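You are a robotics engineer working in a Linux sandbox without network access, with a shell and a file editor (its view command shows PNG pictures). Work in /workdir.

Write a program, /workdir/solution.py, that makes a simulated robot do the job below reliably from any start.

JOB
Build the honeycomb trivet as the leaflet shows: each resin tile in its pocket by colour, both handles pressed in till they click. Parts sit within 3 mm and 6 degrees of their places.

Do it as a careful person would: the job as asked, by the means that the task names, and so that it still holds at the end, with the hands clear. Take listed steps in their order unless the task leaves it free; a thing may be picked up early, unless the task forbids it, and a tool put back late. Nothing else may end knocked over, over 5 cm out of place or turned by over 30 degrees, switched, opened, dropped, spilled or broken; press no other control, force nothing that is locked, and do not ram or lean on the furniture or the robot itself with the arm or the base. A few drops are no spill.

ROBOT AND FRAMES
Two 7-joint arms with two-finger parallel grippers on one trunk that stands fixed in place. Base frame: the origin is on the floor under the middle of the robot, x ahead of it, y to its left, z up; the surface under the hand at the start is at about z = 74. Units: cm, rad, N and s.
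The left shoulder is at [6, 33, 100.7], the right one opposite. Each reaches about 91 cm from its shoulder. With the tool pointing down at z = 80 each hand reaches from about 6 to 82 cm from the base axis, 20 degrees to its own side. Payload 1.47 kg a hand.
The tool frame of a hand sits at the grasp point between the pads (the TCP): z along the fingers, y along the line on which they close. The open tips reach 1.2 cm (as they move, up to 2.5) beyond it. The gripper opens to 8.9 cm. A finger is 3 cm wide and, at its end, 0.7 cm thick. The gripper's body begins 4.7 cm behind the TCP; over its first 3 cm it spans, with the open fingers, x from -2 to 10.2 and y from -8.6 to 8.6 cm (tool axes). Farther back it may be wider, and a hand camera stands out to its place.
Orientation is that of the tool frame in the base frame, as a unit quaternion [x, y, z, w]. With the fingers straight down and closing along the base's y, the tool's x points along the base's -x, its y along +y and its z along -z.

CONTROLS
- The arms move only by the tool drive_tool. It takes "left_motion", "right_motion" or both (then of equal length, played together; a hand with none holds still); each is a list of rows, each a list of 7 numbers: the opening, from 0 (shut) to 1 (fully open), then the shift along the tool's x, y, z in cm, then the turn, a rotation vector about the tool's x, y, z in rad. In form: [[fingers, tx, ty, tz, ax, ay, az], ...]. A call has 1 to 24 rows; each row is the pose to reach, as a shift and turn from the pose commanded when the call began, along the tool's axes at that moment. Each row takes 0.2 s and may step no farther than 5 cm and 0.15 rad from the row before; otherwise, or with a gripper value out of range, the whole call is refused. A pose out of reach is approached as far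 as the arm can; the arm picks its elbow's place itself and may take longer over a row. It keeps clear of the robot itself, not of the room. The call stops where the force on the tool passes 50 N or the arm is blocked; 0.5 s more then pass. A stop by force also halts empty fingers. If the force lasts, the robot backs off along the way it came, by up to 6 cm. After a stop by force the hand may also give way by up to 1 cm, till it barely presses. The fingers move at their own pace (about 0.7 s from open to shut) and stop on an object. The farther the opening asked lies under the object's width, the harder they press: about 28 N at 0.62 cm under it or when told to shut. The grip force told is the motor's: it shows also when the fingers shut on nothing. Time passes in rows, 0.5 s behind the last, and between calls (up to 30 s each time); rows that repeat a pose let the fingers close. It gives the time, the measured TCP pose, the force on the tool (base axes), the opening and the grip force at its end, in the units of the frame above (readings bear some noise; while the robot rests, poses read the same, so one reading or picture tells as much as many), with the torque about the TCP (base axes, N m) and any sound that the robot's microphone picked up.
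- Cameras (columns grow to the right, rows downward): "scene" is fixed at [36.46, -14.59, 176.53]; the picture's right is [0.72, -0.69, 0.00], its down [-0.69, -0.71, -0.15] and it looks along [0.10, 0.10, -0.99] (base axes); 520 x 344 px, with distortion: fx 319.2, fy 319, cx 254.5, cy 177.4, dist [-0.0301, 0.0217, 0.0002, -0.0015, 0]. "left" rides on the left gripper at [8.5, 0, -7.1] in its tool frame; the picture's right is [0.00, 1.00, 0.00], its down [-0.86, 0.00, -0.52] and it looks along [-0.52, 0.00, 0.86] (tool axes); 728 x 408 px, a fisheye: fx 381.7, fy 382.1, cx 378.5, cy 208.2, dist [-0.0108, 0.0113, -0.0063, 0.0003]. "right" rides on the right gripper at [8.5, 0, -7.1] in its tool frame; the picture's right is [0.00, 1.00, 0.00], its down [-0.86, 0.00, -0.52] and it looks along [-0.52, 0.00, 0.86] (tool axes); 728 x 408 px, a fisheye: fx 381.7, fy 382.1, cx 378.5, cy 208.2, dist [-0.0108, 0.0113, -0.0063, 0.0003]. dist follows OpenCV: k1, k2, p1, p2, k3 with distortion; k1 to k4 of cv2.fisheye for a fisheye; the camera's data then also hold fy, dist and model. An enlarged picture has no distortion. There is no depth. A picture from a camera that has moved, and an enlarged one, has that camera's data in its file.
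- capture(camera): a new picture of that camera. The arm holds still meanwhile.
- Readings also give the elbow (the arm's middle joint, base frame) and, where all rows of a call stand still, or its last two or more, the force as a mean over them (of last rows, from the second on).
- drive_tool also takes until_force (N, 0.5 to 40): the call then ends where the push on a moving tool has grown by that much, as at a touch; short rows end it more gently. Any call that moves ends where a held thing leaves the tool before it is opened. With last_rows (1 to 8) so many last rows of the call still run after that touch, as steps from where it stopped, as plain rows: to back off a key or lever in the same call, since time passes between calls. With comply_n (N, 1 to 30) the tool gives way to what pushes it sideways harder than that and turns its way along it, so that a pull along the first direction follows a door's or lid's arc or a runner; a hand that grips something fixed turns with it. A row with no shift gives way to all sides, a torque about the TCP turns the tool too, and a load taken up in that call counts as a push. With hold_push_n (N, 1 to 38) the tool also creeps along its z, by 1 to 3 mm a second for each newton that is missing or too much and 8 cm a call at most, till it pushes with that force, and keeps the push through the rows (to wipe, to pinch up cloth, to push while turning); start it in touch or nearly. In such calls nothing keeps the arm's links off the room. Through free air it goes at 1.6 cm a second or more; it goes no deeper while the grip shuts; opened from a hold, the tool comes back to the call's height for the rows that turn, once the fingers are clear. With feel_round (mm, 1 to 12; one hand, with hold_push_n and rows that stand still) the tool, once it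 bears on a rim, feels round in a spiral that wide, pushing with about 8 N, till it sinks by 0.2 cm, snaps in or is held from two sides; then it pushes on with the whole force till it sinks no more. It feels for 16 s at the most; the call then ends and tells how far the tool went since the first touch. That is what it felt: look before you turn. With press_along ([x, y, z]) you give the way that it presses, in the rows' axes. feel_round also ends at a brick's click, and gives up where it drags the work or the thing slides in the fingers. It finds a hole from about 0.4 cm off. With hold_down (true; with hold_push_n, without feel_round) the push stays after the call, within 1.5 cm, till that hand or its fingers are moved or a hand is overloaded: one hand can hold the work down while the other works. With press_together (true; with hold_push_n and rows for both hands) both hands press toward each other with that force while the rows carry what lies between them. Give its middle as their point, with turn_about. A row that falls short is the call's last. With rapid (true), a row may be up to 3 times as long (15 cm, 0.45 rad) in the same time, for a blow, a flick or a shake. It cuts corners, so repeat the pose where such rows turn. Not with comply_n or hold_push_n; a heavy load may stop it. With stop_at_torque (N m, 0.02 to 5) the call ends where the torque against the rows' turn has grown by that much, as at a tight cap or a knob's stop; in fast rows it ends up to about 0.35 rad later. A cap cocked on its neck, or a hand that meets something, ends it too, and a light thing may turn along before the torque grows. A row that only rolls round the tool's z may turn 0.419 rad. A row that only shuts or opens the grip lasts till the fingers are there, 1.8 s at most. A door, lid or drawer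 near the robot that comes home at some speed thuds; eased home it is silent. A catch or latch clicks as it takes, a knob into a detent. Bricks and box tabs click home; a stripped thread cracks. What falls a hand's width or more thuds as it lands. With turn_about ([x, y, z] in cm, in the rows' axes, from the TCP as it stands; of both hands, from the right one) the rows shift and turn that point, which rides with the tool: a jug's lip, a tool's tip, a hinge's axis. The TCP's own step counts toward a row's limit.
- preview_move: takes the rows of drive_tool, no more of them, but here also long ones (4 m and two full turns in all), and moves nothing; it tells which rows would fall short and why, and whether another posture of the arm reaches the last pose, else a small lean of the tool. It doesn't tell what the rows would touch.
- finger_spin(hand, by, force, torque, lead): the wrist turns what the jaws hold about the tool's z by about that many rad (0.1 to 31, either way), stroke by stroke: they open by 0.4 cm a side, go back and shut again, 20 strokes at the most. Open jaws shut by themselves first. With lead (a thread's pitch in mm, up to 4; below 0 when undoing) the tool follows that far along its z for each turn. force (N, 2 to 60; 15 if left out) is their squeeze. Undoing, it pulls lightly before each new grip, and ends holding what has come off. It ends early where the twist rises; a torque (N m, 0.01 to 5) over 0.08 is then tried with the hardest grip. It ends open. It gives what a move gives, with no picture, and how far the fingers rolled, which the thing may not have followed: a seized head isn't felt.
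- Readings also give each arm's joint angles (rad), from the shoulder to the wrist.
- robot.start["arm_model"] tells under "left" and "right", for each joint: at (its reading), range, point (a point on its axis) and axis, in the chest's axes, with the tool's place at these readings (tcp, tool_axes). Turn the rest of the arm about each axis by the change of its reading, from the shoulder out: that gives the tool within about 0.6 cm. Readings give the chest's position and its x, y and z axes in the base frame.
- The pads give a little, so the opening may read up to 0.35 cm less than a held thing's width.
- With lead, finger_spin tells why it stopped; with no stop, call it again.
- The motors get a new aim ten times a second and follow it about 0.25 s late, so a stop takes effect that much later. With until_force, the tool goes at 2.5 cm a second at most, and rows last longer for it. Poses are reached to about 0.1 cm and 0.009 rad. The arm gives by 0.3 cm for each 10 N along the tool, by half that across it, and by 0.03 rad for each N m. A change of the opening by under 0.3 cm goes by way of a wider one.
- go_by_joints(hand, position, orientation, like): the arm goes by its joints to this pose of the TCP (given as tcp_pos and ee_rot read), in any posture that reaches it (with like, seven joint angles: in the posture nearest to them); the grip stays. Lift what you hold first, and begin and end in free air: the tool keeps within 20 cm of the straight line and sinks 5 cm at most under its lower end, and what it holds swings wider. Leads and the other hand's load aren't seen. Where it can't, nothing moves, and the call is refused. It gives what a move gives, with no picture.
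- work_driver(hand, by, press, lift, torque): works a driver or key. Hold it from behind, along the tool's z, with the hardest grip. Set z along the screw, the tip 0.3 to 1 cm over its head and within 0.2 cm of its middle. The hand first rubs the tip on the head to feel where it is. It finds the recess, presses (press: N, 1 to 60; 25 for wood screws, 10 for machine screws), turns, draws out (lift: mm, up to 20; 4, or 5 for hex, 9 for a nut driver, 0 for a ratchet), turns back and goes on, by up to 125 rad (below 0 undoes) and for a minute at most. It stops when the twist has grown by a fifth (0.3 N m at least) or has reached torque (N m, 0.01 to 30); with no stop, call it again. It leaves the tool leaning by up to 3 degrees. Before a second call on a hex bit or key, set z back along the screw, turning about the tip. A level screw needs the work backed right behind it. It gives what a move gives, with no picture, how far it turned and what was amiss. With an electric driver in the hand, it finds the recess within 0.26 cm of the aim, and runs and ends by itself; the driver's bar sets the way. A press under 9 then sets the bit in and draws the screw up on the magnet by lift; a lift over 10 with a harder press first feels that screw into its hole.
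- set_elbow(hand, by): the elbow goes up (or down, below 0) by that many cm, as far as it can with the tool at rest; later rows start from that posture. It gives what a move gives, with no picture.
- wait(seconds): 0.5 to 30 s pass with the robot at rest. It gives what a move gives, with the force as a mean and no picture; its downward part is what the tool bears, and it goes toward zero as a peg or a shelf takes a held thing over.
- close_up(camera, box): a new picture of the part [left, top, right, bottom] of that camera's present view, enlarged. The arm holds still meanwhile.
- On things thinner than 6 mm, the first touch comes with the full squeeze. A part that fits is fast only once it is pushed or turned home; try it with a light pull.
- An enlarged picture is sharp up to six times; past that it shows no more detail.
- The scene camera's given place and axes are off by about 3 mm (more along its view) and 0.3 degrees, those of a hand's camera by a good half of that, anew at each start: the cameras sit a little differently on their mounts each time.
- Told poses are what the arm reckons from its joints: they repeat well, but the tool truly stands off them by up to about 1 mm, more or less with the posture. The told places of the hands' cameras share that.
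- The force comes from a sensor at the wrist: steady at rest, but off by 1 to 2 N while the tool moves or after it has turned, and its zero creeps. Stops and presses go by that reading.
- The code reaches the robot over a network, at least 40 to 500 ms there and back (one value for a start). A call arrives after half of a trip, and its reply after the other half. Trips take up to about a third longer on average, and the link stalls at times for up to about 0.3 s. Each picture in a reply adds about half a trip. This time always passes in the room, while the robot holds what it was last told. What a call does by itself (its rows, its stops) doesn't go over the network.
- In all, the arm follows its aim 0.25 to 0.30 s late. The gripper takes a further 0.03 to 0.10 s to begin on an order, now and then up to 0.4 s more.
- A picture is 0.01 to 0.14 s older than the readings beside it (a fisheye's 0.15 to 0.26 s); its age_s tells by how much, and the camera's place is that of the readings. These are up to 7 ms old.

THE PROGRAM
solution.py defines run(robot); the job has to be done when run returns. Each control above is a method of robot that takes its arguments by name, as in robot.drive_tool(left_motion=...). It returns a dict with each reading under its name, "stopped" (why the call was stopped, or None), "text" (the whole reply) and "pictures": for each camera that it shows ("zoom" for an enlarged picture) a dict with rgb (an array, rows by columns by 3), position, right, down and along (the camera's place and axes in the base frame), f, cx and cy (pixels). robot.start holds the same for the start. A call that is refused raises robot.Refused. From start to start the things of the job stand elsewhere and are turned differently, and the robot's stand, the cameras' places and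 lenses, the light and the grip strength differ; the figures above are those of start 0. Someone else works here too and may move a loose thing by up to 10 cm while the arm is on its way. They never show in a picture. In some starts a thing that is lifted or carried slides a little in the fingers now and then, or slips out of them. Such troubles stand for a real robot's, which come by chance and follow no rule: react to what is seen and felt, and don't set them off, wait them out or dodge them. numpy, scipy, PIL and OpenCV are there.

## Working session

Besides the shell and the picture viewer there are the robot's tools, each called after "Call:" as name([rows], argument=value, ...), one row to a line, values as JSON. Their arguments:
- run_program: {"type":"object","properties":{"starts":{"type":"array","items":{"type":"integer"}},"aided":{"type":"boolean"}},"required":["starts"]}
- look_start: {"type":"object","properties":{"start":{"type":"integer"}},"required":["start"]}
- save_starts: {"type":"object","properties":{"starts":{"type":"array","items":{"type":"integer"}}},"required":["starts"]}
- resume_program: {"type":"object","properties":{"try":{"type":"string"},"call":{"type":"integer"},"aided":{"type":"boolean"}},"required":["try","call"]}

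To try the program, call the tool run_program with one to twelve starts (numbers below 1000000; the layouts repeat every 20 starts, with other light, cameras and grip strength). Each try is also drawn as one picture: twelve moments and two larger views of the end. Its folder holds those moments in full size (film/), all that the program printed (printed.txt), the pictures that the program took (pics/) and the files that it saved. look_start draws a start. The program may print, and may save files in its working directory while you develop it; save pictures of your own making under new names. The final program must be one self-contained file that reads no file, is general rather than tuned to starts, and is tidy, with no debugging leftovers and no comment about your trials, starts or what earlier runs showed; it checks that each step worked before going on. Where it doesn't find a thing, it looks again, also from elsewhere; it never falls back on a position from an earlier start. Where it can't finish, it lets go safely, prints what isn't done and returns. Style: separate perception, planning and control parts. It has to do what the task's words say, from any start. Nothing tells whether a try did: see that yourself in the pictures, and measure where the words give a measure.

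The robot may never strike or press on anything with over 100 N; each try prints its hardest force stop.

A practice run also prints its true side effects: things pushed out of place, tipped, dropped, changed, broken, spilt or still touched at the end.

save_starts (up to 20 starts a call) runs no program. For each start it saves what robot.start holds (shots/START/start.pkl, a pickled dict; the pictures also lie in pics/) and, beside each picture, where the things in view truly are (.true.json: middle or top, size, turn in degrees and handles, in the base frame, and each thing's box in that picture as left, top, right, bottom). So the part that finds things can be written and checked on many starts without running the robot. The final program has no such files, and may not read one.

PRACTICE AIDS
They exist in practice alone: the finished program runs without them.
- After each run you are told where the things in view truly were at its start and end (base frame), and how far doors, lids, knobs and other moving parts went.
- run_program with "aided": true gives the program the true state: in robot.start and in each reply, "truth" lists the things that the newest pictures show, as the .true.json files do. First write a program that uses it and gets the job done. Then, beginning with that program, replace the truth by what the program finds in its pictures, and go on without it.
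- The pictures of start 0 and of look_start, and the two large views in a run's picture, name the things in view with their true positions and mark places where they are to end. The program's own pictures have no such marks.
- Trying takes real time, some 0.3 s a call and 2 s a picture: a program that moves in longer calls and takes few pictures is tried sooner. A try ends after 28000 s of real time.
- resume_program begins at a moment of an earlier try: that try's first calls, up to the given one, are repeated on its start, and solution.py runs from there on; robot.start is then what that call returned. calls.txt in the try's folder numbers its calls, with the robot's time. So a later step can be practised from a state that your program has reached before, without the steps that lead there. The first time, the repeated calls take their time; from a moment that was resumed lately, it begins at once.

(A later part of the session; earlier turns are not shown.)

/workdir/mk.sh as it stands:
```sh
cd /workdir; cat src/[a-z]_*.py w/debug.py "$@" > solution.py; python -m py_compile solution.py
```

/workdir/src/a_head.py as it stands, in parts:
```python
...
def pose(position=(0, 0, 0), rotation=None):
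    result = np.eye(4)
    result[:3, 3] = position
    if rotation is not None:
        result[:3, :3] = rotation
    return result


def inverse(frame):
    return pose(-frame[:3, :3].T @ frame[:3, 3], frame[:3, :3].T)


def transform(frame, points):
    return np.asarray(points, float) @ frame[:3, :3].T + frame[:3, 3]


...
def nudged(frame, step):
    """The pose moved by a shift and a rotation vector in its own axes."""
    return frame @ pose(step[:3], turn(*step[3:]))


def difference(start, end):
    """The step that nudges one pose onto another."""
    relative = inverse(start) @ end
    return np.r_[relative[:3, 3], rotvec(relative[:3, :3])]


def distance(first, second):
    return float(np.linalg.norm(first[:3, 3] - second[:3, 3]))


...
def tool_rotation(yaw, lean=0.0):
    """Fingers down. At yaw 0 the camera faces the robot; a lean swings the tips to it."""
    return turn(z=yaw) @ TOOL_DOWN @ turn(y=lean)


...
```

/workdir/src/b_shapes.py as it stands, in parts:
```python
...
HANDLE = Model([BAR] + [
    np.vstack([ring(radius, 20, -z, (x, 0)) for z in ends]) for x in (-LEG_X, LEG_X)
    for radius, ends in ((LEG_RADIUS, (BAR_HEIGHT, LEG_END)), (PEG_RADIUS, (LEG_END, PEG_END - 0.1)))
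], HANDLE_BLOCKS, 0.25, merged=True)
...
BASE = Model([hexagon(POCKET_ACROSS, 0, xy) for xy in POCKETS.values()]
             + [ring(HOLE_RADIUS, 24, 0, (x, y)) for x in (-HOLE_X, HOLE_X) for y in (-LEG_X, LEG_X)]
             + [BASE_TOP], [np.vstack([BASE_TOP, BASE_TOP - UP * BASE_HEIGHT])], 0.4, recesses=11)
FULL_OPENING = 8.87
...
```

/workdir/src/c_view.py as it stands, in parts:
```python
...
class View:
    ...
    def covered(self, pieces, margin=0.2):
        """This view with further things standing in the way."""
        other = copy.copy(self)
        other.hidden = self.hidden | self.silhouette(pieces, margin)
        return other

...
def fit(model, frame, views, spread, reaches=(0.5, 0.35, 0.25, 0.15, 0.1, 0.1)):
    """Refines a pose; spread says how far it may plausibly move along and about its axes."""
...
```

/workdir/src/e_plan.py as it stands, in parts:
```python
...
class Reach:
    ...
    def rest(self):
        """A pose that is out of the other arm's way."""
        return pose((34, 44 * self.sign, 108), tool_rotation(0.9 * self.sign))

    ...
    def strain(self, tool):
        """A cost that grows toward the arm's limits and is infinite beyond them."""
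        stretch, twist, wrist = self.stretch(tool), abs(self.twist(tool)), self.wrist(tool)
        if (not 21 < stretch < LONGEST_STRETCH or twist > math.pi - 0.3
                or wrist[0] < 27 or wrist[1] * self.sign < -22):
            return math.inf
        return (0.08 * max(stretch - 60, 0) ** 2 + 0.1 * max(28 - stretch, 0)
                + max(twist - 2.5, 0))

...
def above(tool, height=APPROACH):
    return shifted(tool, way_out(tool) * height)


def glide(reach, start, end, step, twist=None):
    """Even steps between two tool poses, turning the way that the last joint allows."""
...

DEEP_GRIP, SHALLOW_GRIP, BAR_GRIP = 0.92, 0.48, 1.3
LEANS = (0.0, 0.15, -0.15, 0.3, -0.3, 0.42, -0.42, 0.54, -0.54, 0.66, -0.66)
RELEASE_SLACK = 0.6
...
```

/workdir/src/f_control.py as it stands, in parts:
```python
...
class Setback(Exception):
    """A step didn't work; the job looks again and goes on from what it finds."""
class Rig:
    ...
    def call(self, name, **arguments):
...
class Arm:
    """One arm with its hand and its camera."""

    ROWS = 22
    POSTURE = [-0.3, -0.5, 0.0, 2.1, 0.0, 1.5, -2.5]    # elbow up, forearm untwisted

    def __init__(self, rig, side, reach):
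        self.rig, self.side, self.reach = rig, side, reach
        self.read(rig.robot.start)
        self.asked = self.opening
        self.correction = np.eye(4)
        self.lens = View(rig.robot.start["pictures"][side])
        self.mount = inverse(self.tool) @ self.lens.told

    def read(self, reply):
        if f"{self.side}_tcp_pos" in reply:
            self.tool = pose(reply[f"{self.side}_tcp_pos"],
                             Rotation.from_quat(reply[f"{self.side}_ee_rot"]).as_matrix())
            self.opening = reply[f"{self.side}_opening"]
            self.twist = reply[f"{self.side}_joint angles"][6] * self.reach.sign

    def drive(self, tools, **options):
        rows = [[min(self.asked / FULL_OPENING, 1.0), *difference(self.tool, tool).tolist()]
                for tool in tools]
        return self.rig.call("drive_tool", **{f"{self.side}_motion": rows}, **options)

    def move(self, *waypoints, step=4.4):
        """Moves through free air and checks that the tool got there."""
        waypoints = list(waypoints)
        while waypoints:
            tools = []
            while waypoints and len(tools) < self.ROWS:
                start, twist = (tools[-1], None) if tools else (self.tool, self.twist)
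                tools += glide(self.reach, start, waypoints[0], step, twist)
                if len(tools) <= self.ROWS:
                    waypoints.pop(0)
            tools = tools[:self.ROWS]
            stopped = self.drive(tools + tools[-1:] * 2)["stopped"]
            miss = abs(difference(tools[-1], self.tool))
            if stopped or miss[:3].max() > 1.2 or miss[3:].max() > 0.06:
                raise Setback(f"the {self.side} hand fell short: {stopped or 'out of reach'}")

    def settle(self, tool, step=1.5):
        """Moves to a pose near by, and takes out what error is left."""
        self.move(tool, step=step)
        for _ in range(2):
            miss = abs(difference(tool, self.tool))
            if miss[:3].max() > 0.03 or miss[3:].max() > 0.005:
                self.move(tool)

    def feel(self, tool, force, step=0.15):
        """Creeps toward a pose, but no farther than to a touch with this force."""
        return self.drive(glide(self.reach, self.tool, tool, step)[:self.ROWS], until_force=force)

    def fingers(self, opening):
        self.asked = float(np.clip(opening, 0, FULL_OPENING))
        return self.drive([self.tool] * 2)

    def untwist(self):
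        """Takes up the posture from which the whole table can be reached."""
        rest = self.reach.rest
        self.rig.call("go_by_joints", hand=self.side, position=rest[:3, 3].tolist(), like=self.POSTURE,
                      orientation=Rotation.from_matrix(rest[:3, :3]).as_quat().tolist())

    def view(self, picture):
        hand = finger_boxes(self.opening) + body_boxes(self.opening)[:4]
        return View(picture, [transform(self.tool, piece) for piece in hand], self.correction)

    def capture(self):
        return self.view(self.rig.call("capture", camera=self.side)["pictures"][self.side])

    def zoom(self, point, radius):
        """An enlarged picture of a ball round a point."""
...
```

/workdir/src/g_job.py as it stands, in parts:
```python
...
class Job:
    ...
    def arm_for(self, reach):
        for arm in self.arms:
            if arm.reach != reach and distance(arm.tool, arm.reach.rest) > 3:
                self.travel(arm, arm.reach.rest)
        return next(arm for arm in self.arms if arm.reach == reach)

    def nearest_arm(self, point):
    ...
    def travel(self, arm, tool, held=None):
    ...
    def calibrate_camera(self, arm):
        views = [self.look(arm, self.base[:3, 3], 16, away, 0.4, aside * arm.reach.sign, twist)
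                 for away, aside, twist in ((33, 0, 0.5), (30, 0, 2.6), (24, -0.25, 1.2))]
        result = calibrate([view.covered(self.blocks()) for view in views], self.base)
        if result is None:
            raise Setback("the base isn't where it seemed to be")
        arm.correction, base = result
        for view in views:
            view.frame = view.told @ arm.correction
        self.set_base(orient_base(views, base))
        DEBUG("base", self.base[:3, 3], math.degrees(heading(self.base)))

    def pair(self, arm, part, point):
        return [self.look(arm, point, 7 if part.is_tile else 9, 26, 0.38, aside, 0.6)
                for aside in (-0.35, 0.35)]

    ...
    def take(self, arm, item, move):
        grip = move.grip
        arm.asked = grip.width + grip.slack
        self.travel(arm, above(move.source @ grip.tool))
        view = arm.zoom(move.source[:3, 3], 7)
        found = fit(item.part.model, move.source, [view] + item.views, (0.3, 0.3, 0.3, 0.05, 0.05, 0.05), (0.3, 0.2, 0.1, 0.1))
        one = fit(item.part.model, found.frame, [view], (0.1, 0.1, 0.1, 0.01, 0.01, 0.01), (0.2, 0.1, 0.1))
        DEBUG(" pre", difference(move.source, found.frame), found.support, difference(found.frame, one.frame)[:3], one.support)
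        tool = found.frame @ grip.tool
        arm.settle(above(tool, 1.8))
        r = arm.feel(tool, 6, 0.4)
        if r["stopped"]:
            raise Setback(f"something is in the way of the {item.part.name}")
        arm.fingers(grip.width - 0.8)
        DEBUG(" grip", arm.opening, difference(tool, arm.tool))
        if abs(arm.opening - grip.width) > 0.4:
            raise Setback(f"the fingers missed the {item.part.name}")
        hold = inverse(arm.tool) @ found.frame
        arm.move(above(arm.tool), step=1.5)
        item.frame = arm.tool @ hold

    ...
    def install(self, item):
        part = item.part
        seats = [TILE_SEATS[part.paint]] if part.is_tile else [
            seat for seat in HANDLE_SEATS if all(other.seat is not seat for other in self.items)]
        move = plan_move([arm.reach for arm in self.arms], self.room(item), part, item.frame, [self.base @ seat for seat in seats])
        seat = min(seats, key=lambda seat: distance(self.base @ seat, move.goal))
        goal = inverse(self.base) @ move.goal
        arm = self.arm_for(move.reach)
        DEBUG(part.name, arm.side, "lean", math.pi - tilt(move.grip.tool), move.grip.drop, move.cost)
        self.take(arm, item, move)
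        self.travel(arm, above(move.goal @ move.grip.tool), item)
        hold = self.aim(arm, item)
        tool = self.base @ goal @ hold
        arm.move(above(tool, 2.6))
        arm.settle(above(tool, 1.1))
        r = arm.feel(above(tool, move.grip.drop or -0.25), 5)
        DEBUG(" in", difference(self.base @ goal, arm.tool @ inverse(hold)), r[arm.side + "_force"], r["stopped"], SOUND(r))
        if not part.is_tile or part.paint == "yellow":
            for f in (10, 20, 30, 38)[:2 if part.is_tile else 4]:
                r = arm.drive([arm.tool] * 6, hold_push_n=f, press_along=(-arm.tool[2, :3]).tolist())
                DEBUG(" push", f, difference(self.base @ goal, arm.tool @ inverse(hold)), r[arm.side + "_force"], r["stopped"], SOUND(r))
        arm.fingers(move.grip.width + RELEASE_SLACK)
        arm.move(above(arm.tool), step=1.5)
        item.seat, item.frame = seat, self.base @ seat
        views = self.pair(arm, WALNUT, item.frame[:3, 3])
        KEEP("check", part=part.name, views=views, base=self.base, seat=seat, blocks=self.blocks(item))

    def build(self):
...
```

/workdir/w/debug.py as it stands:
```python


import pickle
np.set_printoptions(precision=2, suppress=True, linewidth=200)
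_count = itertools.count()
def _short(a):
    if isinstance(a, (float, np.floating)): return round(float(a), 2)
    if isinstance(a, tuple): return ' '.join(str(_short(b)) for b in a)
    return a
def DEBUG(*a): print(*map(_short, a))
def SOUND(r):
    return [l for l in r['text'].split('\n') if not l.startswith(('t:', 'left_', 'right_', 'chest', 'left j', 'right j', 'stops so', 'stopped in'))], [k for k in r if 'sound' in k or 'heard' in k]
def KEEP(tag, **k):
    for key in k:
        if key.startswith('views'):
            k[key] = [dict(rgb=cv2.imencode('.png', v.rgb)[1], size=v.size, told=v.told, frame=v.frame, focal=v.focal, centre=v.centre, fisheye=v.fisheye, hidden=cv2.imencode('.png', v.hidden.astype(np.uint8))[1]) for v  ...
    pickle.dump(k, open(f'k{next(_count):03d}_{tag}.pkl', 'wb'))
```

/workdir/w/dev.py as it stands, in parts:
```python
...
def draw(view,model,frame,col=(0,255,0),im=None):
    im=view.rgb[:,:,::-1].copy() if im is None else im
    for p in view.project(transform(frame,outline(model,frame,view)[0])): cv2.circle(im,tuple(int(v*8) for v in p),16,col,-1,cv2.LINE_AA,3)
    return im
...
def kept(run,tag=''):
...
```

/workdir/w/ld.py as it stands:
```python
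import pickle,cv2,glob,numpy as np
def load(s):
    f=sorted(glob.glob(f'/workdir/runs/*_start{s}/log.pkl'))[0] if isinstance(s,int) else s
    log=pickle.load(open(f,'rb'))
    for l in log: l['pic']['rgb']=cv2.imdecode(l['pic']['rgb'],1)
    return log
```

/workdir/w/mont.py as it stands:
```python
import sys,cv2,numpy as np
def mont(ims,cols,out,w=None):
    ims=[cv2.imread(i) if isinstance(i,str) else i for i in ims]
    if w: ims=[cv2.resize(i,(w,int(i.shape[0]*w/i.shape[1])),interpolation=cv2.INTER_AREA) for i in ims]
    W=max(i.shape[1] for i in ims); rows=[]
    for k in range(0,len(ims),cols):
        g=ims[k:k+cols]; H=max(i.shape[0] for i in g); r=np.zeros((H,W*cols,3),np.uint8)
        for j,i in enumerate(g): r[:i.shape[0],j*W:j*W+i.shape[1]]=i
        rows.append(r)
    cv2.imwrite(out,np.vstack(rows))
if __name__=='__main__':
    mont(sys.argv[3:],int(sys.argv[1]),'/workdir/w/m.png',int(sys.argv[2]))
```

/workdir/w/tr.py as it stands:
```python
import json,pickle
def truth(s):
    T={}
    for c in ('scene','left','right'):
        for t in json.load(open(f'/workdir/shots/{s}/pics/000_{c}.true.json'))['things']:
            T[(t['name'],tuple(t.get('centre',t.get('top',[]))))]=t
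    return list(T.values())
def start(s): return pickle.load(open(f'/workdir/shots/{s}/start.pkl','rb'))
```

```bash
cd /workdir && python - <<'E'
p='src/f_control.py'; s=open(p).read()
s=s.replace('''        self.asked = self.opening
''','''        self.asked = self.opening
        self.aim, self.readings = self.tool, 1
''')
s=s[:s.index("    def drive(")]+'''    def drive(self, tools, **options):
        """Plays poses as rows. Those count from the commanded pose, which is kept track of."""
        rows = [[min(self.asked / FULL_OPENING, 1.0), *difference(self.aim, tool).tolist()]
                for tool in tools]
        reply = self.rig.call("drive_tool", **{f"{self.side}_motion": rows}, **options)
        self.aim = tools[-1]
        if reply["stopped"]:
            self.aim, self.readings = self.tool, 0
        return reply

    def move(self, *waypoints, step=4.8):
        """Moves through free air and checks that the tool got there."""
        waypoints = list(waypoints)
        while waypoints:
            tools = []
            while waypoints and len(tools) < self.ROWS:
                start, twist = (tools[-1], None) if tools else (self.aim, self.twist)
                tools += glide(self.reach, start, waypoints[0], step, twist)
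                if len(tools) <= self.ROWS:
                    waypoints.pop(0)
            tools = tools[:self.ROWS]
            stopped = self.drive(tools + tools[-1:] * 2)["stopped"]
            miss = difference(self.aim, self.tool)
            size = max(np.linalg.norm(miss[:3]), 20 * np.linalg.norm(miss[3:]))
            self.readings = min(self.readings + 1, 3) if size < 0.4 else 1
            self.aim = nudged(self.aim, miss / self.readings)
            if stopped or size > 1.5:
                raise Setback(f"the {self.side} hand's move ended early: {stopped or 'out of reach'}")

    def settle(self, tool, tolerance):
        """Moves to a pose near by; each move lands a little differently, so it tries again."""
        for _ in range(5):
            self.move(tool, step=2.0)
            miss = transform(self.tool, (0, 0, 4)) - transform(tool, (0, 0, 4))
            if np.linalg.norm(miss * (1, 1, 0.5)) < tolerance:
                break

    def feel(self, tool, force, step=0.15):
        """Creeps toward a pose, but no farther than to a touch with this force."""
        step = max(step, distance(self.aim, tool) / self.ROWS)
        return self.drive(glide(self.reach, self.aim, tool, step), until_force=force)

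    def fingers(self, opening):
        self.asked = float(np.clip(opening, 0, FULL_OPENING))
        self.drive([self.aim] * 2)

    @property
    def holds(self):
        return self.opening > self.asked + 0.35

    def untwist(self):
        """At its resting place, takes up the posture from which the whole table is reached."""
        rest = self.reach.rest
        self.rig.call("go_by_joints", hand=self.side, position=rest[:3, 3].tolist(), like=self.posture,
                      orientation=Rotation.from_matrix(rest[:3, :3]).as_quat().tolist())
        self.aim, self.readings = self.tool, 1

'''+s[s.index("    def view("):]
s=s.replace('''    POSTURE = [-0.3, -0.5, 0.0, 2.1, 0.0, 1.5, -2.5]    # elbow up, forearm untwisted
''','').replace('''        self.correction = np.eye(4)
''','''        self.posture = [0.5 * reach.sign, -0.1, 0.0, 1.8, 0.0, 1.4, -2.2]     # elbow up
        self.correction = np.eye(4)
''').replace('''            self.twist = reply[f"{self.side}_joint angles"][6] * self.reach.sign
''','''            self.joints = reply[f"{self.side}_joint angles"]
            self.twist = self.joints[6] * self.reach.sign
''')
open(p,'w').write(s)
p='src/e_plan.py'; s=open(p).read()
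s=s.replace("pose((34, 44 * self.sign, 108), tool_rotation(0.9 * self.sign))","pose((42, 54 * self.sign, 106), tool_rotation(1.4 * self.sign))")
s=s.replace("+ max(twist - 2.5, 0))","+ 4 * max(twist - 2.35, 0))").replace("0.92, 0.48, 1.3","0.92, 0.55, 1.2")
open(p,'w').write(s)
E
cd w; python -c "
from tr import *
d=start(0);m=d['arm_model']['left'];print(m['axis'][0],m['at'])"
```

```text
[0.0, 0.0, -1.0] [0.47647, -0.10699, 0.03543, 1.96699, 0.00401, 1.28194, -2.63039]
```

```bash
cd /workdir && python - <<'E'
p='src/f_control.py'; s=open(p).read()
s=s.replace('''        self.posture = [0.5 * reach.sign, -0.1, 0.0, 1.8, 0.0, 1.4, -2.2]     # elbow up
''','').replace("    ROWS = 22\n","    ROWS = 22\n    POSTURE = [-0.5, -0.1, 0.0, 1.8, 0.0, 1.4, -2.2]    # elbow up, upper arm untwisted\n").replace("self.posture","self.POSTURE")
open(p,'w').write(s)
p='src/g_job.py'; s=open(p).read()
s=s.replace('''        return next(arm for arm in self.arms if arm.reach == reach)
''','''        arm = next(arm for arm in self.arms if arm.reach == reach)
        if abs(arm.joints[2]) > 1.2:
            DEBUG("untwist", arm.side, arm.joints)
            self.travel(arm, reach.rest)
            arm.untwist()
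        return arm
''').replace("26, 0.38, aside, 0.6)","26, 0.38, aside, 0.8)").replace("(33, 0, 0.5)","(33, 0, 0.6)")
a=s.index("        found = fit(item.part.model, move.source"); b=s.index("        r = arm.feel(tool, 6")
s=s[:a]+'''        found = fit(item.part.model, move.source, [view], (0.25, 0.25, 0.15, 0.02, 0.02, 0.05))
        DEBUG(" pre", difference(move.source, found.frame), found.support)
        tool = found.frame @ grip.tool
        arm.settle(above(tool, 1.8), 0.15)
'''+s[b:]
s=s.replace("arm.settle(above(tool, 1.1))","arm.settle(above(tool, 1.1), 0.07); DEBUG(' over', difference(self.base @ goal, arm.tool @ inverse(hold)))")
a=s.index("        if not part.is_tile or part.paint"); b=s.index("        arm.fingers(move.grip.width + RELEASE_SLACK)")
s=s[:a]+'''        if not part.is_tile:
            for f in (8, 14, 20, 28, 36):
                r = arm.feel(above(arm.aim, -2.8), f)
                DEBUG(" push", f, difference(self.base @ goal, arm.tool @ inverse(hold)), r[arm.side + "_force"], (r["stopped"] or '')[:18], SOUND(r))
'''+s[b:]
s=s.replace('r["stopped"], SOUND','(r["stopped"] or "")[:18], SOUND')
open(p,'w').write(s)
E
cat > w/x1.py <<'E'
def run(robot):
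    j=Job(robot); it=j.items; j.items=[it[7],it[8],it[0],it[1],it[5],it[6]]
    j.build()
E
sh mk.sh w/x1.py
```

```text
(no output)
```

Call:
run_program(starts=[4,19], aided=true)

```text
start 4: the program crashed; ended at 194 s after 96 calls; force stops 0; side effects: none; picture: runs/009_start4/film.png
truly, at the start (base frame, cm): trivet base middle [55.3, -6.2, 75.3], turned -98.0 degrees; red resin tile middle [66.0, 13.2, 75.9], turned -90.0 degrees; blue resin tile middle [56.3, -28.4, 75.9], turned 2.0 degrees; orange resin tile middle [35.7, 24.9, 75.0], turned 89.0 degrees; green resin tile middle [35.6, 17.2, 75.0], turned -106.0 degrees; black resin tile middle [66.0, -25.2, 75.9], turned -107.0 degrees; purple resin tile middle [37.9, -13.1, 75.0], turned 176.0 degrees; yellow resin tile middle [58.4, 12.9, 75.9], turned 161.0 degrees; walnut handle middle [61.8, 22.0, 77.1], turned -90.0 degrees; walnut handle middle [61.8, -34.0, 77.1], turned -90.0 degrees; four-tile board middle [57.3, 17.5, 74.9], turned -90.0 degrees; three-tile board middle [57.3, -29.5, 74.9], turned -90.0 degrees; orange t-shirt middle [60.3, 38.3, 77.1], its own corners (two of the hem, then the upper outer ends) [[57.0, 37.3, 74.7], [59.9, 36.8, 74.1], [66.5, 29.9, 74.1], [57.9, 48.2, 74.2]], the middle of its top edge [65.0, 41.0, 74.2], 21% lying open
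truly, at the end (base frame, cm): trivet base middle [55.3, -6.2, 75.3], turned -98.0 degrees; red resin tile middle [66.0, 13.2, 75.9], turned -90.0 degrees; blue resin tile middle [56.3, -28.4, 75.9], turned 2.0 degrees; orange resin tile middle [35.7, 24.9, 75.0], turned 89.0 degrees; green resin tile middle [35.6, 17.2, 75.0], turned -106.0 degrees; black resin tile middle [66.0, -25.2, 75.9], turned -107.0 degrees; purple resin tile middle [37.9, -13.1, 75.0], turned 176.0 degrees; yellow resin tile middle [58.4, 12.9, 75.9], turned 161.0 degrees; walnut handle middle [57.2, 4.3, 78.5], turned -98.0 degrees; walnut handle middle [61.8, -34.0, 77.1], turned -90.0 degrees; three-tile board middle [57.3, -29.5, 74.9], turned -90.0 degrees; pink polishing cloth middle [64.7, -50.2, 76.5], its own corners [[67.6, -60.1, 74.7], [58.9, -56.0, 74.7], [59.2, -40.9, 75.1], [67.1, -44.1, 74.5]], 30% lying open; laundry basket middle [69.0, -50.5, 79.0], turned -90.0 degrees; blue polishing cloth middle [73.6, -50.5, 76.4], its own corners [[75.3, -45.0, 74.5], [68.4, -41.6, 74.5], [69.3, -57.5, 74.5], [79.1, -60.1, 74.7]], 31% lying open; jig jaw middle [49.2, 56.6, 74.6], turned 90.0 degrees; jig jaw middle [57.5, 57.4, 74.6], turned -90.0 degrees
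base [55.29 -6.15 76.6 ] -97.82
base [55.33 -6.15 76.6 ] -97.99
orange tile [35.83 24.97 75.94] 0.01 0.92
handle [61.85 22.03 79.08] 0.02 0.59
handle [ 61.85 -34.    77.59] 3.09 0.77
green tile [35.76 17.2  76.09] 0.1 0.76
yellow tile [58.49 12.94 76.95] 0.02 0.81
black tile [ 66.07 -25.18  76.89] 0.01 0.96
handle left lean 0.0 0.0 0.0
 pre [ 0.18  0.08 -0.24  0.   -0.01  0.  ] 1.0
 grip 1.61 [ 0.04 -0.03 -0.01 -0.01  0.    0.  ]
 held [ 0.04  0.04  0.01  0.   -0.    0.  ] 1.0 7.25
 base [ 0.04 -0.06 -0.02 -0.    0.    0.  ] 0.69 228.4
 over [ 0.01 -0.02  1.15  0.   -0.    0.  ]
 in [-0.09  0.04  0.49  0.   -0.    0.  ] [-0.2, 0.2, 0.5] stopped in row 9 ( [] []
 push 8 [-0.06  0.04  0.48  0.   -0.    0.  ] [0.0, -0.3, 0.2] stopped in row 6 ( [] []
 push 14 [-0.11  0.06  0.39  0.    0.   -0.  ] [-0.3, 0.0, 0.4] stopped in row 8 ( [] []
 push 20 [-0.47  0.04 -1.38  0.    0.01  0.  ] [0.2, 1.4, 12.8]  [] []
 push 28 [-0.58  0.05 -1.87 -0.    0.    0.  ] [-0.9, 0.8, 1.8] stopped in row 15  [] []
 push 36 [-0.61  0.05 -1.88 -0.    0.    0.  ] [-2.1, 1.3, 3.7] stopped in row 15  [] []
handle right lean 0.66 0.0 1.28
Traceback (most recent call last):
  File "solution.py", line 1327, in run
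    j.build()
    ~~~~~~~^^
  File "solution.py", line 1301, in build
    self.install(item)
    ~~~~~~~~~~~~^^^^^^
  File "solution.py", line 1277, in install
    self.take(arm, item, move)
    ~~~~~~~~~^^^^^^^^^^^^^^^^^
  File "solution.py", line 1238, in take
    self.travel(arm, above(move.source @ grip.tool))
    ~~~~~~~~~~~^^^^^^^^^^^^^^^^^^^^^^^^^^^^^^^^^^^^^
  File "solution.py", line 1179, in travel
    arm.move(*route(arm.reach, self.room(held), arm.tool, tool, points))
    ~~~~~~~~^^^^^^^^^^^^^^^^^^^^^^^^^^^^^^^^^^^^^^^^^^^^^^^^^^^^^^^^^^^^
  File "solution.py", line 1071, in move
    raise Setback(f"the {self.side} hand's move ended early: {stopped or 'out of reach'}")
<run_path>.Setback: the right hand's move ended early: stopped in row 3 (right hand): the arm was blocked (forearm on something outside); the commanded pose is now the measured one

start 19: the program crashed; ended at 148 s after 72 calls; force stops 0; side effects: none; picture: runs/009_start19/film.png
truly, at the start (base frame, cm): trivet base middle [54.2, 3.3, 75.3], turned -90.0 degrees; red resin tile middle [67.2, 26.2, 75.9], turned 106.0 degrees; blue resin tile middle [57.3, -15.2, 75.9], turned -76.0 degrees; orange resin tile middle [51.8, 33.7, 75.9], turned 47.0 degrees; green resin tile middle [32.8, 25.8, 75.0], turned 46.0 degrees; black resin tile middle [65.0, -16.3, 75.9], turned -16.0 degrees; purple resin tile middle [37.3, -0.8, 75.0], turned -146.0 degrees; yellow resin tile middle [57.8, 24.6, 75.9], turned 16.0 degrees; walnut handle middle [61.8, 32.0, 77.1], turned -90.0 degrees; walnut handle middle [61.8, -24.0, 77.1], turned -90.0 degrees; three-tile board middle [57.3, -19.5, 74.9], turned -90.0 degrees; four-tile board middle [57.3, 27.5, 74.9],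 turned -90.0 degrees; trivet leaflet middle [83.6, -5.6, 87.3], turned -94.0 degrees; orange t-shirt middle [60.3, 48.3, 77.1], its own corners (two of the hem, then the upper outer ends) [[57.0, 47.3, 74.7], [59.9, 46.8, 74.1], [66.5, 39.9, 74.1], [57.9, 58.2, 74.2]], the middle of its top edge [65.0, 51.0, 74.2], 21% lying open
truly, at the end (base frame, cm): trivet base middle [54.2, 3.3, 75.3], turned -90.0 degrees; red resin tile middle [67.2, 26.2, 75.9], turned 106.0 degrees; blue resin tile middle [57.3, -15.2, 75.9], turned -76.0 degrees; orange resin tile middle [51.8, 33.7, 75.9], turned 47.0 degrees; green resin tile middle [32.8, 25.8, 75.0], turned 46.0 degrees; black resin tile middle [65.0, -16.3, 75.9], turned -16.0 degrees; purple resin tile middle [37.3, -0.8, 75.0], turned -146.0 degrees; yellow resin tile middle [57.8, 24.6, 75.9], turned 16.0 degrees; walnut handle middle [61.8, 32.0, 77.1], turned -90.0 degrees; walnut handle middle [61.8, -24.0, 77.1], turned -90.0 degrees; four-tile board middle [57.3, 27.5, 74.9], turned -90.0 degrees; orange t-shirt middle [60.3, 48.3, 77.1], its own corners (two of the hem, then the upper outer ends) [[57.0, 47.3, 74.7], [59.9, 46.8, 74.1], [66.5, 39.9, 74.1], [57.9, 58.2, 74.2]], the middle of its top edge [65.0, 51.0, 74.2], 21% lying open; jig jaw middle [57.5, 67.4, 74.6], turned -90.0 degrees; clamp knob middle [65.0, 67.0, 75.0], turned 90.0 degrees; jig jaw middle [49.2, 66.6, 74.6], turned 90.0 degrees; pink polishing cloth middle [64.7, -40.2, 76.5], its own corners [[67.6, -50.1, 74.7], [58.9, -46.0, 74.7], [59.2, -30.9, 75.1], [67.1, -34.1, 74.5]], 30% lying open
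base [54.15  3.39 76.6 ] -90.01
base [54.24  3.14 76.6 ] -90.13
orange tile [51.89 33.59 76.94] 0.01 0.92
handle [61.87 32.01 77.56] 3.04 0.81
handle [ 61.86 -23.92  79.03] 0.01 0.87
green tile [32.92 25.65 76.01] 0.01 0.93
yellow tile [57.89 24.5  76.91] 0.01 0.97
black tile [ 65.01 -16.24  76.95] 0.05 0.72
handle left lean 0.3 0.0 0.99
Traceback (most recent call last):
  File "solution.py", line 1327, in run
    j.build()
    ~~~~~~~^^
  File "solution.py", line 1301, in build
    self.install(item)
    ~~~~~~~~~~~~^^^^^^
  File "solution.py", line 1277, in install
    self.take(arm, item, move)
    ~~~~~~~~~^^^^^^^^^^^^^^^^^
  File "solution.py", line 1238, in take
    self.travel(arm, above(move.source @ grip.tool))
    ~~~~~~~~~~~^^^^^^^^^^^^^^^^^^^^^^^^^^^^^^^^^^^^^
  File "solution.py", line 1179, in travel
    arm.move(*route(arm.reach, self.room(held), arm.tool, tool, points))
    ~~~~~~~~^^^^^^^^^^^^^^^^^^^^^^^^^^^^^^^^^^^^^^^^^^^^^^^^^^^^^^^^^^^^
  File "solution.py", line 1071, in move
    raise Setback(f"the {self.side} hand's move ended early: {stopped or 'out of reach'}")
<run_path>.Setback: the left hand's move ended early: stopped in row 23 (left hand): the arm was blocked; the commanded pose is now the measured one
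```

```bash
cd /workdir/w && cat > t6.py <<'E'
from dev import *
k,c=kept('009_start4')
f,z=k['views']
print(k['held'],k['base'],k['tool'])
P=sorted(glob.glob('../runs/009_start4/pics/*zoom.png'))
mont([draw(z.covered(k['blocks']),BASE,k['base'],(0,0,255),draw(z,HANDLE,k['held'])),draw(c['views'][0],HANDLE,c['base']@c['seat']),draw(f.covered(k['blocks']),BASE,k['base']),P[8],P[10],P[11]],3,'m.png',540)
E
python t6.py
```

```text
[[-0.99  -0.138  0.01  56.746]
 [ 0.138 -0.99  -0.004  4.355]
 [ 0.01  -0.002  1.    84.292]
 [ 0.     0.     0.     1.   ]] [[-0.136  0.991  0.    55.269]
 [-0.991 -0.136 -0.    -6.184]
 [-0.    -0.     1.    76.574]
 [ 0.     0.     0.     1.   ]] [[ 0.99  -0.142 -0.006 56.85 ]
 [-0.142 -0.99  -0.002  4.4  ]
 [-0.006  0.002 -1.    85.54 ]
 [ 0.     0.     0.     1.   ]]
```

View /workdir/w/m.png

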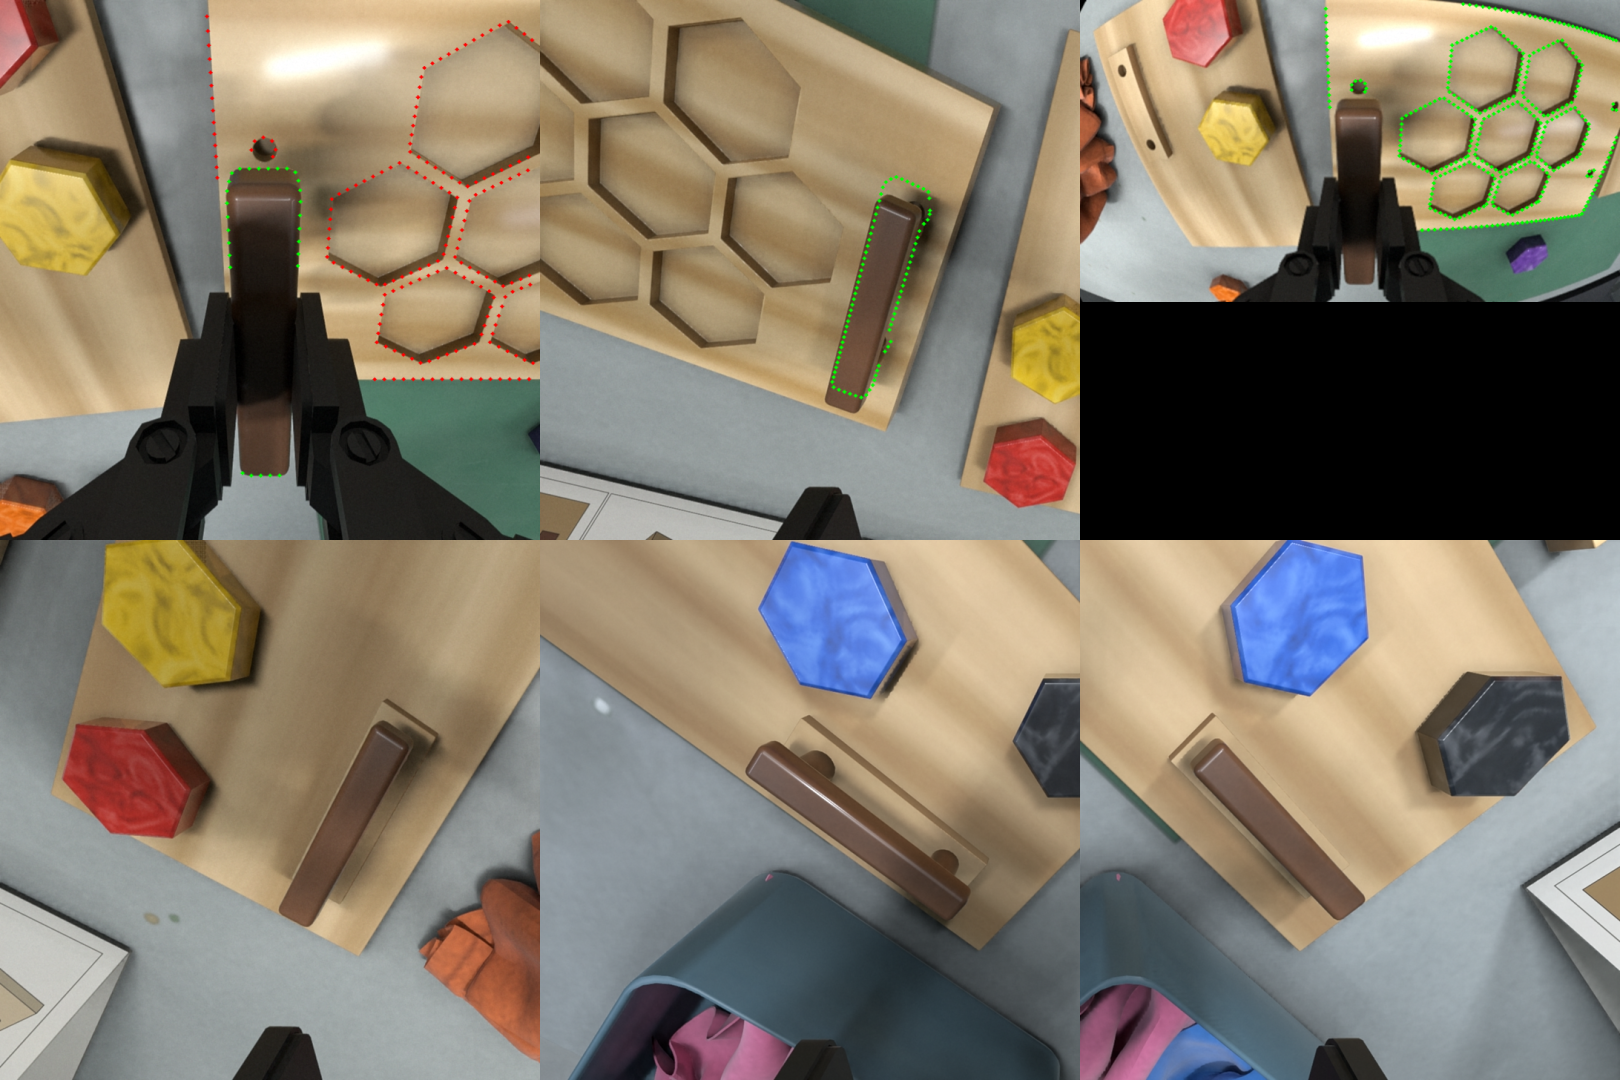

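```bash
cd /workdir && sed -n 72,92p runs/009_start4/calls.txt | tr '\n' ';'; cat > w/x1.py <<'E'
def run(robot):
    def show(r): print(r['t'],r['left_tcp_pos'],r['left_force'],r['left_opening'],r['left_grip_force'],r['stopped'],SOUND(r))
    r=robot.start; show(r)
    g=0.0
    r=robot.drive_tool(left_motion=[[g,0,0,0,0,0,0]]*2); show(r)
    r=robot.drive_tool(left_motion=[[g,0,0,0,0,0,0]]*3,hold_push_n=10,feel_round=3); show(r)
    for f in (10,14,20,30):
        r=robot.drive_tool(left_motion=[[g,0,0,.1*k,0,0,0] for k in range(1,16)],until_force=f); show(r)
    r=robot.drive_tool(left_motion=[[.3,0,0,0,0,0,0]]*2); show(r)
    r=robot.drive_tool(left_motion=[[.3,0,0,-z,0,0,0] for z in (2,4,6)]); show(r)
E
sh mk.sh w/x1.py
```

```text
72 140.7 s close_up;73 142.3 s drive_tool;74 144.0 s drive_tool;75 146.1 s drive_tool;76 148.0 s drive_tool;77 149.9 s drive_tool;78 150.1 s capture;79 150.3 s close_up;80 151.8 s drive_tool;81 153.2 s drive_tool;82 155.6 s drive_tool;83 157.3 s drive_tool;84 159.7 s drive_tool;85 164.2 s drive_tool;86 167.8 s drive_tool;87 171.4 s drive_tool;88 173.2 s drive_tool;89 175.1 s drive_tool;90 180.2 s drive_tool;91 180.3 s close_up;92 182.3 s drive_tool;
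```

Call:
resume_program(try="009_start4", call=82)

```text
start 4: the program ran to its end; ended at 175 s after 8 calls; force stops 0; side effects: none; picture: runs/010_start4/film.png
truly, at the start (base frame, cm): trivet base middle [55.3, -6.2, 75.3], turned -98.0 degrees; red resin tile middle [66.0, 13.2, 75.9], turned -90.0 degrees; blue resin tile middle [56.3, -28.4, 75.9], turned 2.0 degrees; orange resin tile middle [35.7, 24.9, 75.0], turned 89.0 degrees; green resin tile middle [35.6, 17.2, 75.0], turned -106.0 degrees; black resin tile middle [66.0, -25.2, 75.9], turned -107.0 degrees; purple resin tile middle [37.9, -13.1, 75.0], turned 176.0 degrees; yellow resin tile middle [58.4, 12.9, 75.9], turned 161.0 degrees; walnut handle middle [61.8, 22.0, 77.1], turned -90.0 degrees; walnut handle middle [61.8, -34.0, 77.1], turned -90.0 degrees; four-tile board middle [57.3, 17.5, 74.9], turned -90.0 degrees; three-tile board middle [57.3, -29.5, 74.9], turned -90.0 degrees; orange t-shirt middle [60.3, 38.3, 77.1], its own corners (two of the hem, then the upper outer ends) [[57.0, 37.3, 74.7], [59.9, 36.8, 74.1], [66.5, 29.9, 74.1], [57.9, 48.2, 74.2]], the middle of its top edge [65.0, 41.0, 74.2], 21% lying open
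truly, at the end (base frame, cm): trivet base middle [55.2, -6.1, 75.3], turned -98.0 degrees; red resin tile middle [66.0, 13.2, 75.9], turned -90.0 degrees; blue resin tile middle [56.3, -28.4, 75.9], turned 2.0 degrees; orange resin tile middle [35.7, 24.9, 75.0], turned 89.0 degrees; green resin tile middle [35.6, 17.2, 75.0], turned -106.0 degrees; black resin tile middle [66.0, -25.2, 75.9], turned -107.0 degrees; purple resin tile middle [37.9, -13.1, 75.0], turned 176.0 degrees; yellow resin tile middle [58.4, 12.9, 75.9], turned 161.0 degrees; walnut handle middle [56.7, 4.4, 77.9], turned -98.0 degrees; walnut handle middle [61.8, -34.0, 77.1], turned -90.0 degrees; four-tile board middle [57.3, 17.5, 74.9], turned -90.0 degrees; trivet leaflet middle [85.9, -6.6, 87.3], turned -92.0 degrees; orange t-shirt middle [60.3, 38.3, 77.1], its own corners (two of the hem, then the upper outer ends) [[57.0, 37.3, 74.7], [59.9, 36.8, 74.1], [66.5, 29.9, 74.1], [57.9, 48.2, 74.2]], the middle of its top edge [65.0, 41.0, 74.2], 21% lying open; three-tile board middle [57.3, -29.5, 74.9], turned -90.0 degrees; pink polishing cloth middle [64.7, -50.2, 76.5], its own corners [[67.6, -60.1, 74.7], [58.9, -56.0, 74.7], [59.2, -40.9, 75.1], [67.1, -44.1, 74.5]], 30% lying open; laundry basket middle [69.0, -50.5, 79.0], turned -90.0 degrees
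155.6 [56.87, 4.42, 81.53] [-0.2, 0.2, 0.5] 1.61 18.6 stopped in row 9 (left hand): the force on the tool changed by as much as was asked; the commanded pose now lies on the row's line, as far along as the tool got ([], [])
156.7 [56.77, 4.46, 81.52] [0.1, 0.0, -0.3] 1.61 18.5 None ([], [])
159.7 [56.66, 4.49, 80.85] [0.0, -0.7, 0.4] 1.61 18.6 stopped in row 3 (left hand): it sank and bears again, or is held from two sides; the commanded pose is now the measured one (['the left tool went since the first touch: [-0.16, 0.06, -0.61]', 'heard: snap'], ['heard'])
161.7 [56.66, 4.49, 80.85] [0.1, -0.2, 0.2] 1.61 19.1 stopped in row 6 (left hand): the force on the tool changed by as much as was asked; the commanded pose now lies on the row's line, as far along as the tool got ([], [])
164.2 [56.69, 4.5, 80.79] [0.4, -0.2, 0.1] 1.61 19.1 stopped in row 9 (left hand): the force on the tool changed by as much as was asked; the commanded pose now lies on the row's line, as far along as the tool got ([], [])
168.0 [56.9, 4.46, 80.21] [-2.8, 2.4, 12.6] 1.61 18.0 None ([], [])
171.7 [57.07, 4.41, 79.15] [-3.7, 4.4, 19.1] 1.56 16.9 None ([], [])
173.4 [57.14, 4.42, 79.15] [0.0, -0.1, -0.1] 2.65 0.0 None (['heard: pop'], ['heard'])
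174.7 [56.67, 4.54, 83.77] [0.2, 0.3, -0.2] 2.65 0.1 None ([], [])
```

```bash
cd /workdir && cat > w/x1.py <<'E'
def run(robot):
    def show(r): print(r['t'],r['left_tcp_pos'],r['left_force'],r['left_opening'],(r['stopped'] or '')[:50],r.get('heard'))
    g=0.0
    r=robot.drive_tool(left_motion=[[g,0,0,0,0,0,0]]*3,hold_push_n=9,feel_round=3); show(r)
    for z in (-.1,-.1,-.1,-.1,-.3,-.5,1.2):
        r=robot.drive_tool(left_motion=[[g,0,0,z*k/3,0,0,0] for k in (1,2,3,3,3)]); show(r)
        print([(t['centre'],t['tilt']) for t in robot.capture(camera='left')['truth'] if 'trivet base' in t['name']])
    r=robot.drive_tool(left_motion=[[.3,0,0,0,0,0,0]]*2); show(r)
    r=robot.drive_tool(left_motion=[[.3,0,0,-z,0,0,0] for z in (2,4,6)]); show(r)
E
sh mk.sh w/x1.py
```

```text
(no output)
```

Call:
resume_program(try="009_start4", call=82, aided=true)

```text
start 4: the program ran to its end; ended at 177 s after 17 calls; force stops 0; side effects: none; picture: runs/011_start4/film.png
truly, at the start (base frame, cm): trivet base middle [55.3, -6.2, 75.3], turned -98.0 degrees; red resin tile middle [66.0, 13.2, 75.9], turned -90.0 degrees; blue resin tile middle [56.3, -28.4, 75.9], turned 2.0 degrees; orange resin tile middle [35.7, 24.9, 75.0], turned 89.0 degrees; green resin tile middle [35.6, 17.2, 75.0], turned -106.0 degrees; black resin tile middle [66.0, -25.2, 75.9], turned -107.0 degrees; purple resin tile middle [37.9, -13.1, 75.0], turned 176.0 degrees; yellow resin tile middle [58.4, 12.9, 75.9], turned 161.0 degrees; walnut handle middle [61.8, 22.0, 77.1], turned -90.0 degrees; walnut handle middle [61.8, -34.0, 77.1], turned -90.0 degrees; four-tile board middle [57.3, 17.5, 74.9], turned -90.0 degrees; three-tile board middle [57.3, -29.5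, 74.9], turned -90.0 degrees; orange t-shirt middle [60.3, 38.3, 77.1], its own corners (two of the hem, then the upper outer ends) [[57.0, 37.3, 74.7], [59.9, 36.8, 74.1], [66.5, 29.9, 74.1], [57.9, 48.2, 74.2]], the middle of its top edge [65.0, 41.0, 74.2], 21% lying open
truly, at the end (base frame, cm): trivet base middle [55.3, -6.0, 75.3], turned -98.0 degrees; red resin tile middle [66.0, 13.2, 75.9], turned -90.0 degrees; blue resin tile middle [56.3, -28.4, 75.9], turned 2.0 degrees; orange resin tile middle [35.7, 24.9, 75.0], turned 89.0 degrees; green resin tile middle [35.6, 17.2, 75.0], turned -106.0 degrees; black resin tile middle [66.0, -25.2, 75.9], turned -107.0 degrees; purple resin tile middle [37.9, -13.1, 75.0], turned 176.0 degrees; yellow resin tile middle [58.4, 12.9, 75.9], turned 161.0 degrees; walnut handle middle [56.7, 4.6, 77.9], turned -98.0 degrees; walnut handle middle [61.8, -34.0, 77.1], turned -90.0 degrees; four-tile board middle [57.3, 17.5, 74.9], turned -90.0 degrees; trivet leaflet middle [85.9, -6.6, 87.3], turned -92.0 degrees; orange t-shirt middle [60.3, 38.3, 77.1], its own corners (two of the hem, then the upper outer ends) [[57.0, 37.3, 74.7], [59.9, 36.8, 74.1], [66.5, 29.9, 74.1], [57.9, 48.2, 74.2]], the middle of its top edge [65.0, 41.0, 74.2], 21% lying open; three-tile board middle [57.3, -29.5, 74.9], turned -90.0 degrees; pink polishing cloth middle [64.7, -50.2, 76.5], its own corners [[67.6, -60.1, 74.7], [58.9, -56.0, 74.7], [59.2, -40.9, 75.1], [67.1, -44.1, 74.5]], 30% lying open; laundry basket middle [69.0, -50.5, 79.0], turned -90.0 degrees
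160.2 [56.56, 4.5, 80.88] [0.8, -0.6, 0.4] 1.61 stopped in row 3 (left hand): it sank and bears ag snap
161.9 [56.56, 4.5, 80.88] [0.8, -0.5, -2.5] 1.61  None
[([55.2, -6.1, 75.3], 0)]
163.8 [56.56, 4.49, 80.92] [-0.4, -0.3, -4.0] 1.61  None
[([55.2, -6.1, 75.3], 0)]
165.8 [56.55, 4.49, 80.99] [0.1, -0.7, -4.2] 1.61  None
[([55.2, -6.1, 75.4], 0)]
167.7 [56.52, 4.47, 81.09] [-0.1, -0.7, -4.4] 1.61  None
[([55.2, -6.1, 75.4], 1)]
169.7 [56.58, 4.48, 81.41] [-0.1, -1.2, -4.6] 1.61  None
[([55.2, -6.1, 75.6], 1)]
171.6 [56.56, 4.49, 81.87] [-0.5, -0.3, -4.9] 1.64  None
[([55.2, -6.0, 75.8], 3)]
173.6 [56.69, 4.66, 80.91] [-0.7, 3.0, -1.0] 1.61  None
[([55.3, -6.0, 75.3], 0)]
175.2 [56.59, 4.49, 80.89] [-0.1, 0.1, 0.0] 2.6  None
176.5 [56.49, 4.55, 86.85] [0.0, 0.1, -0.2] 2.6  None
```

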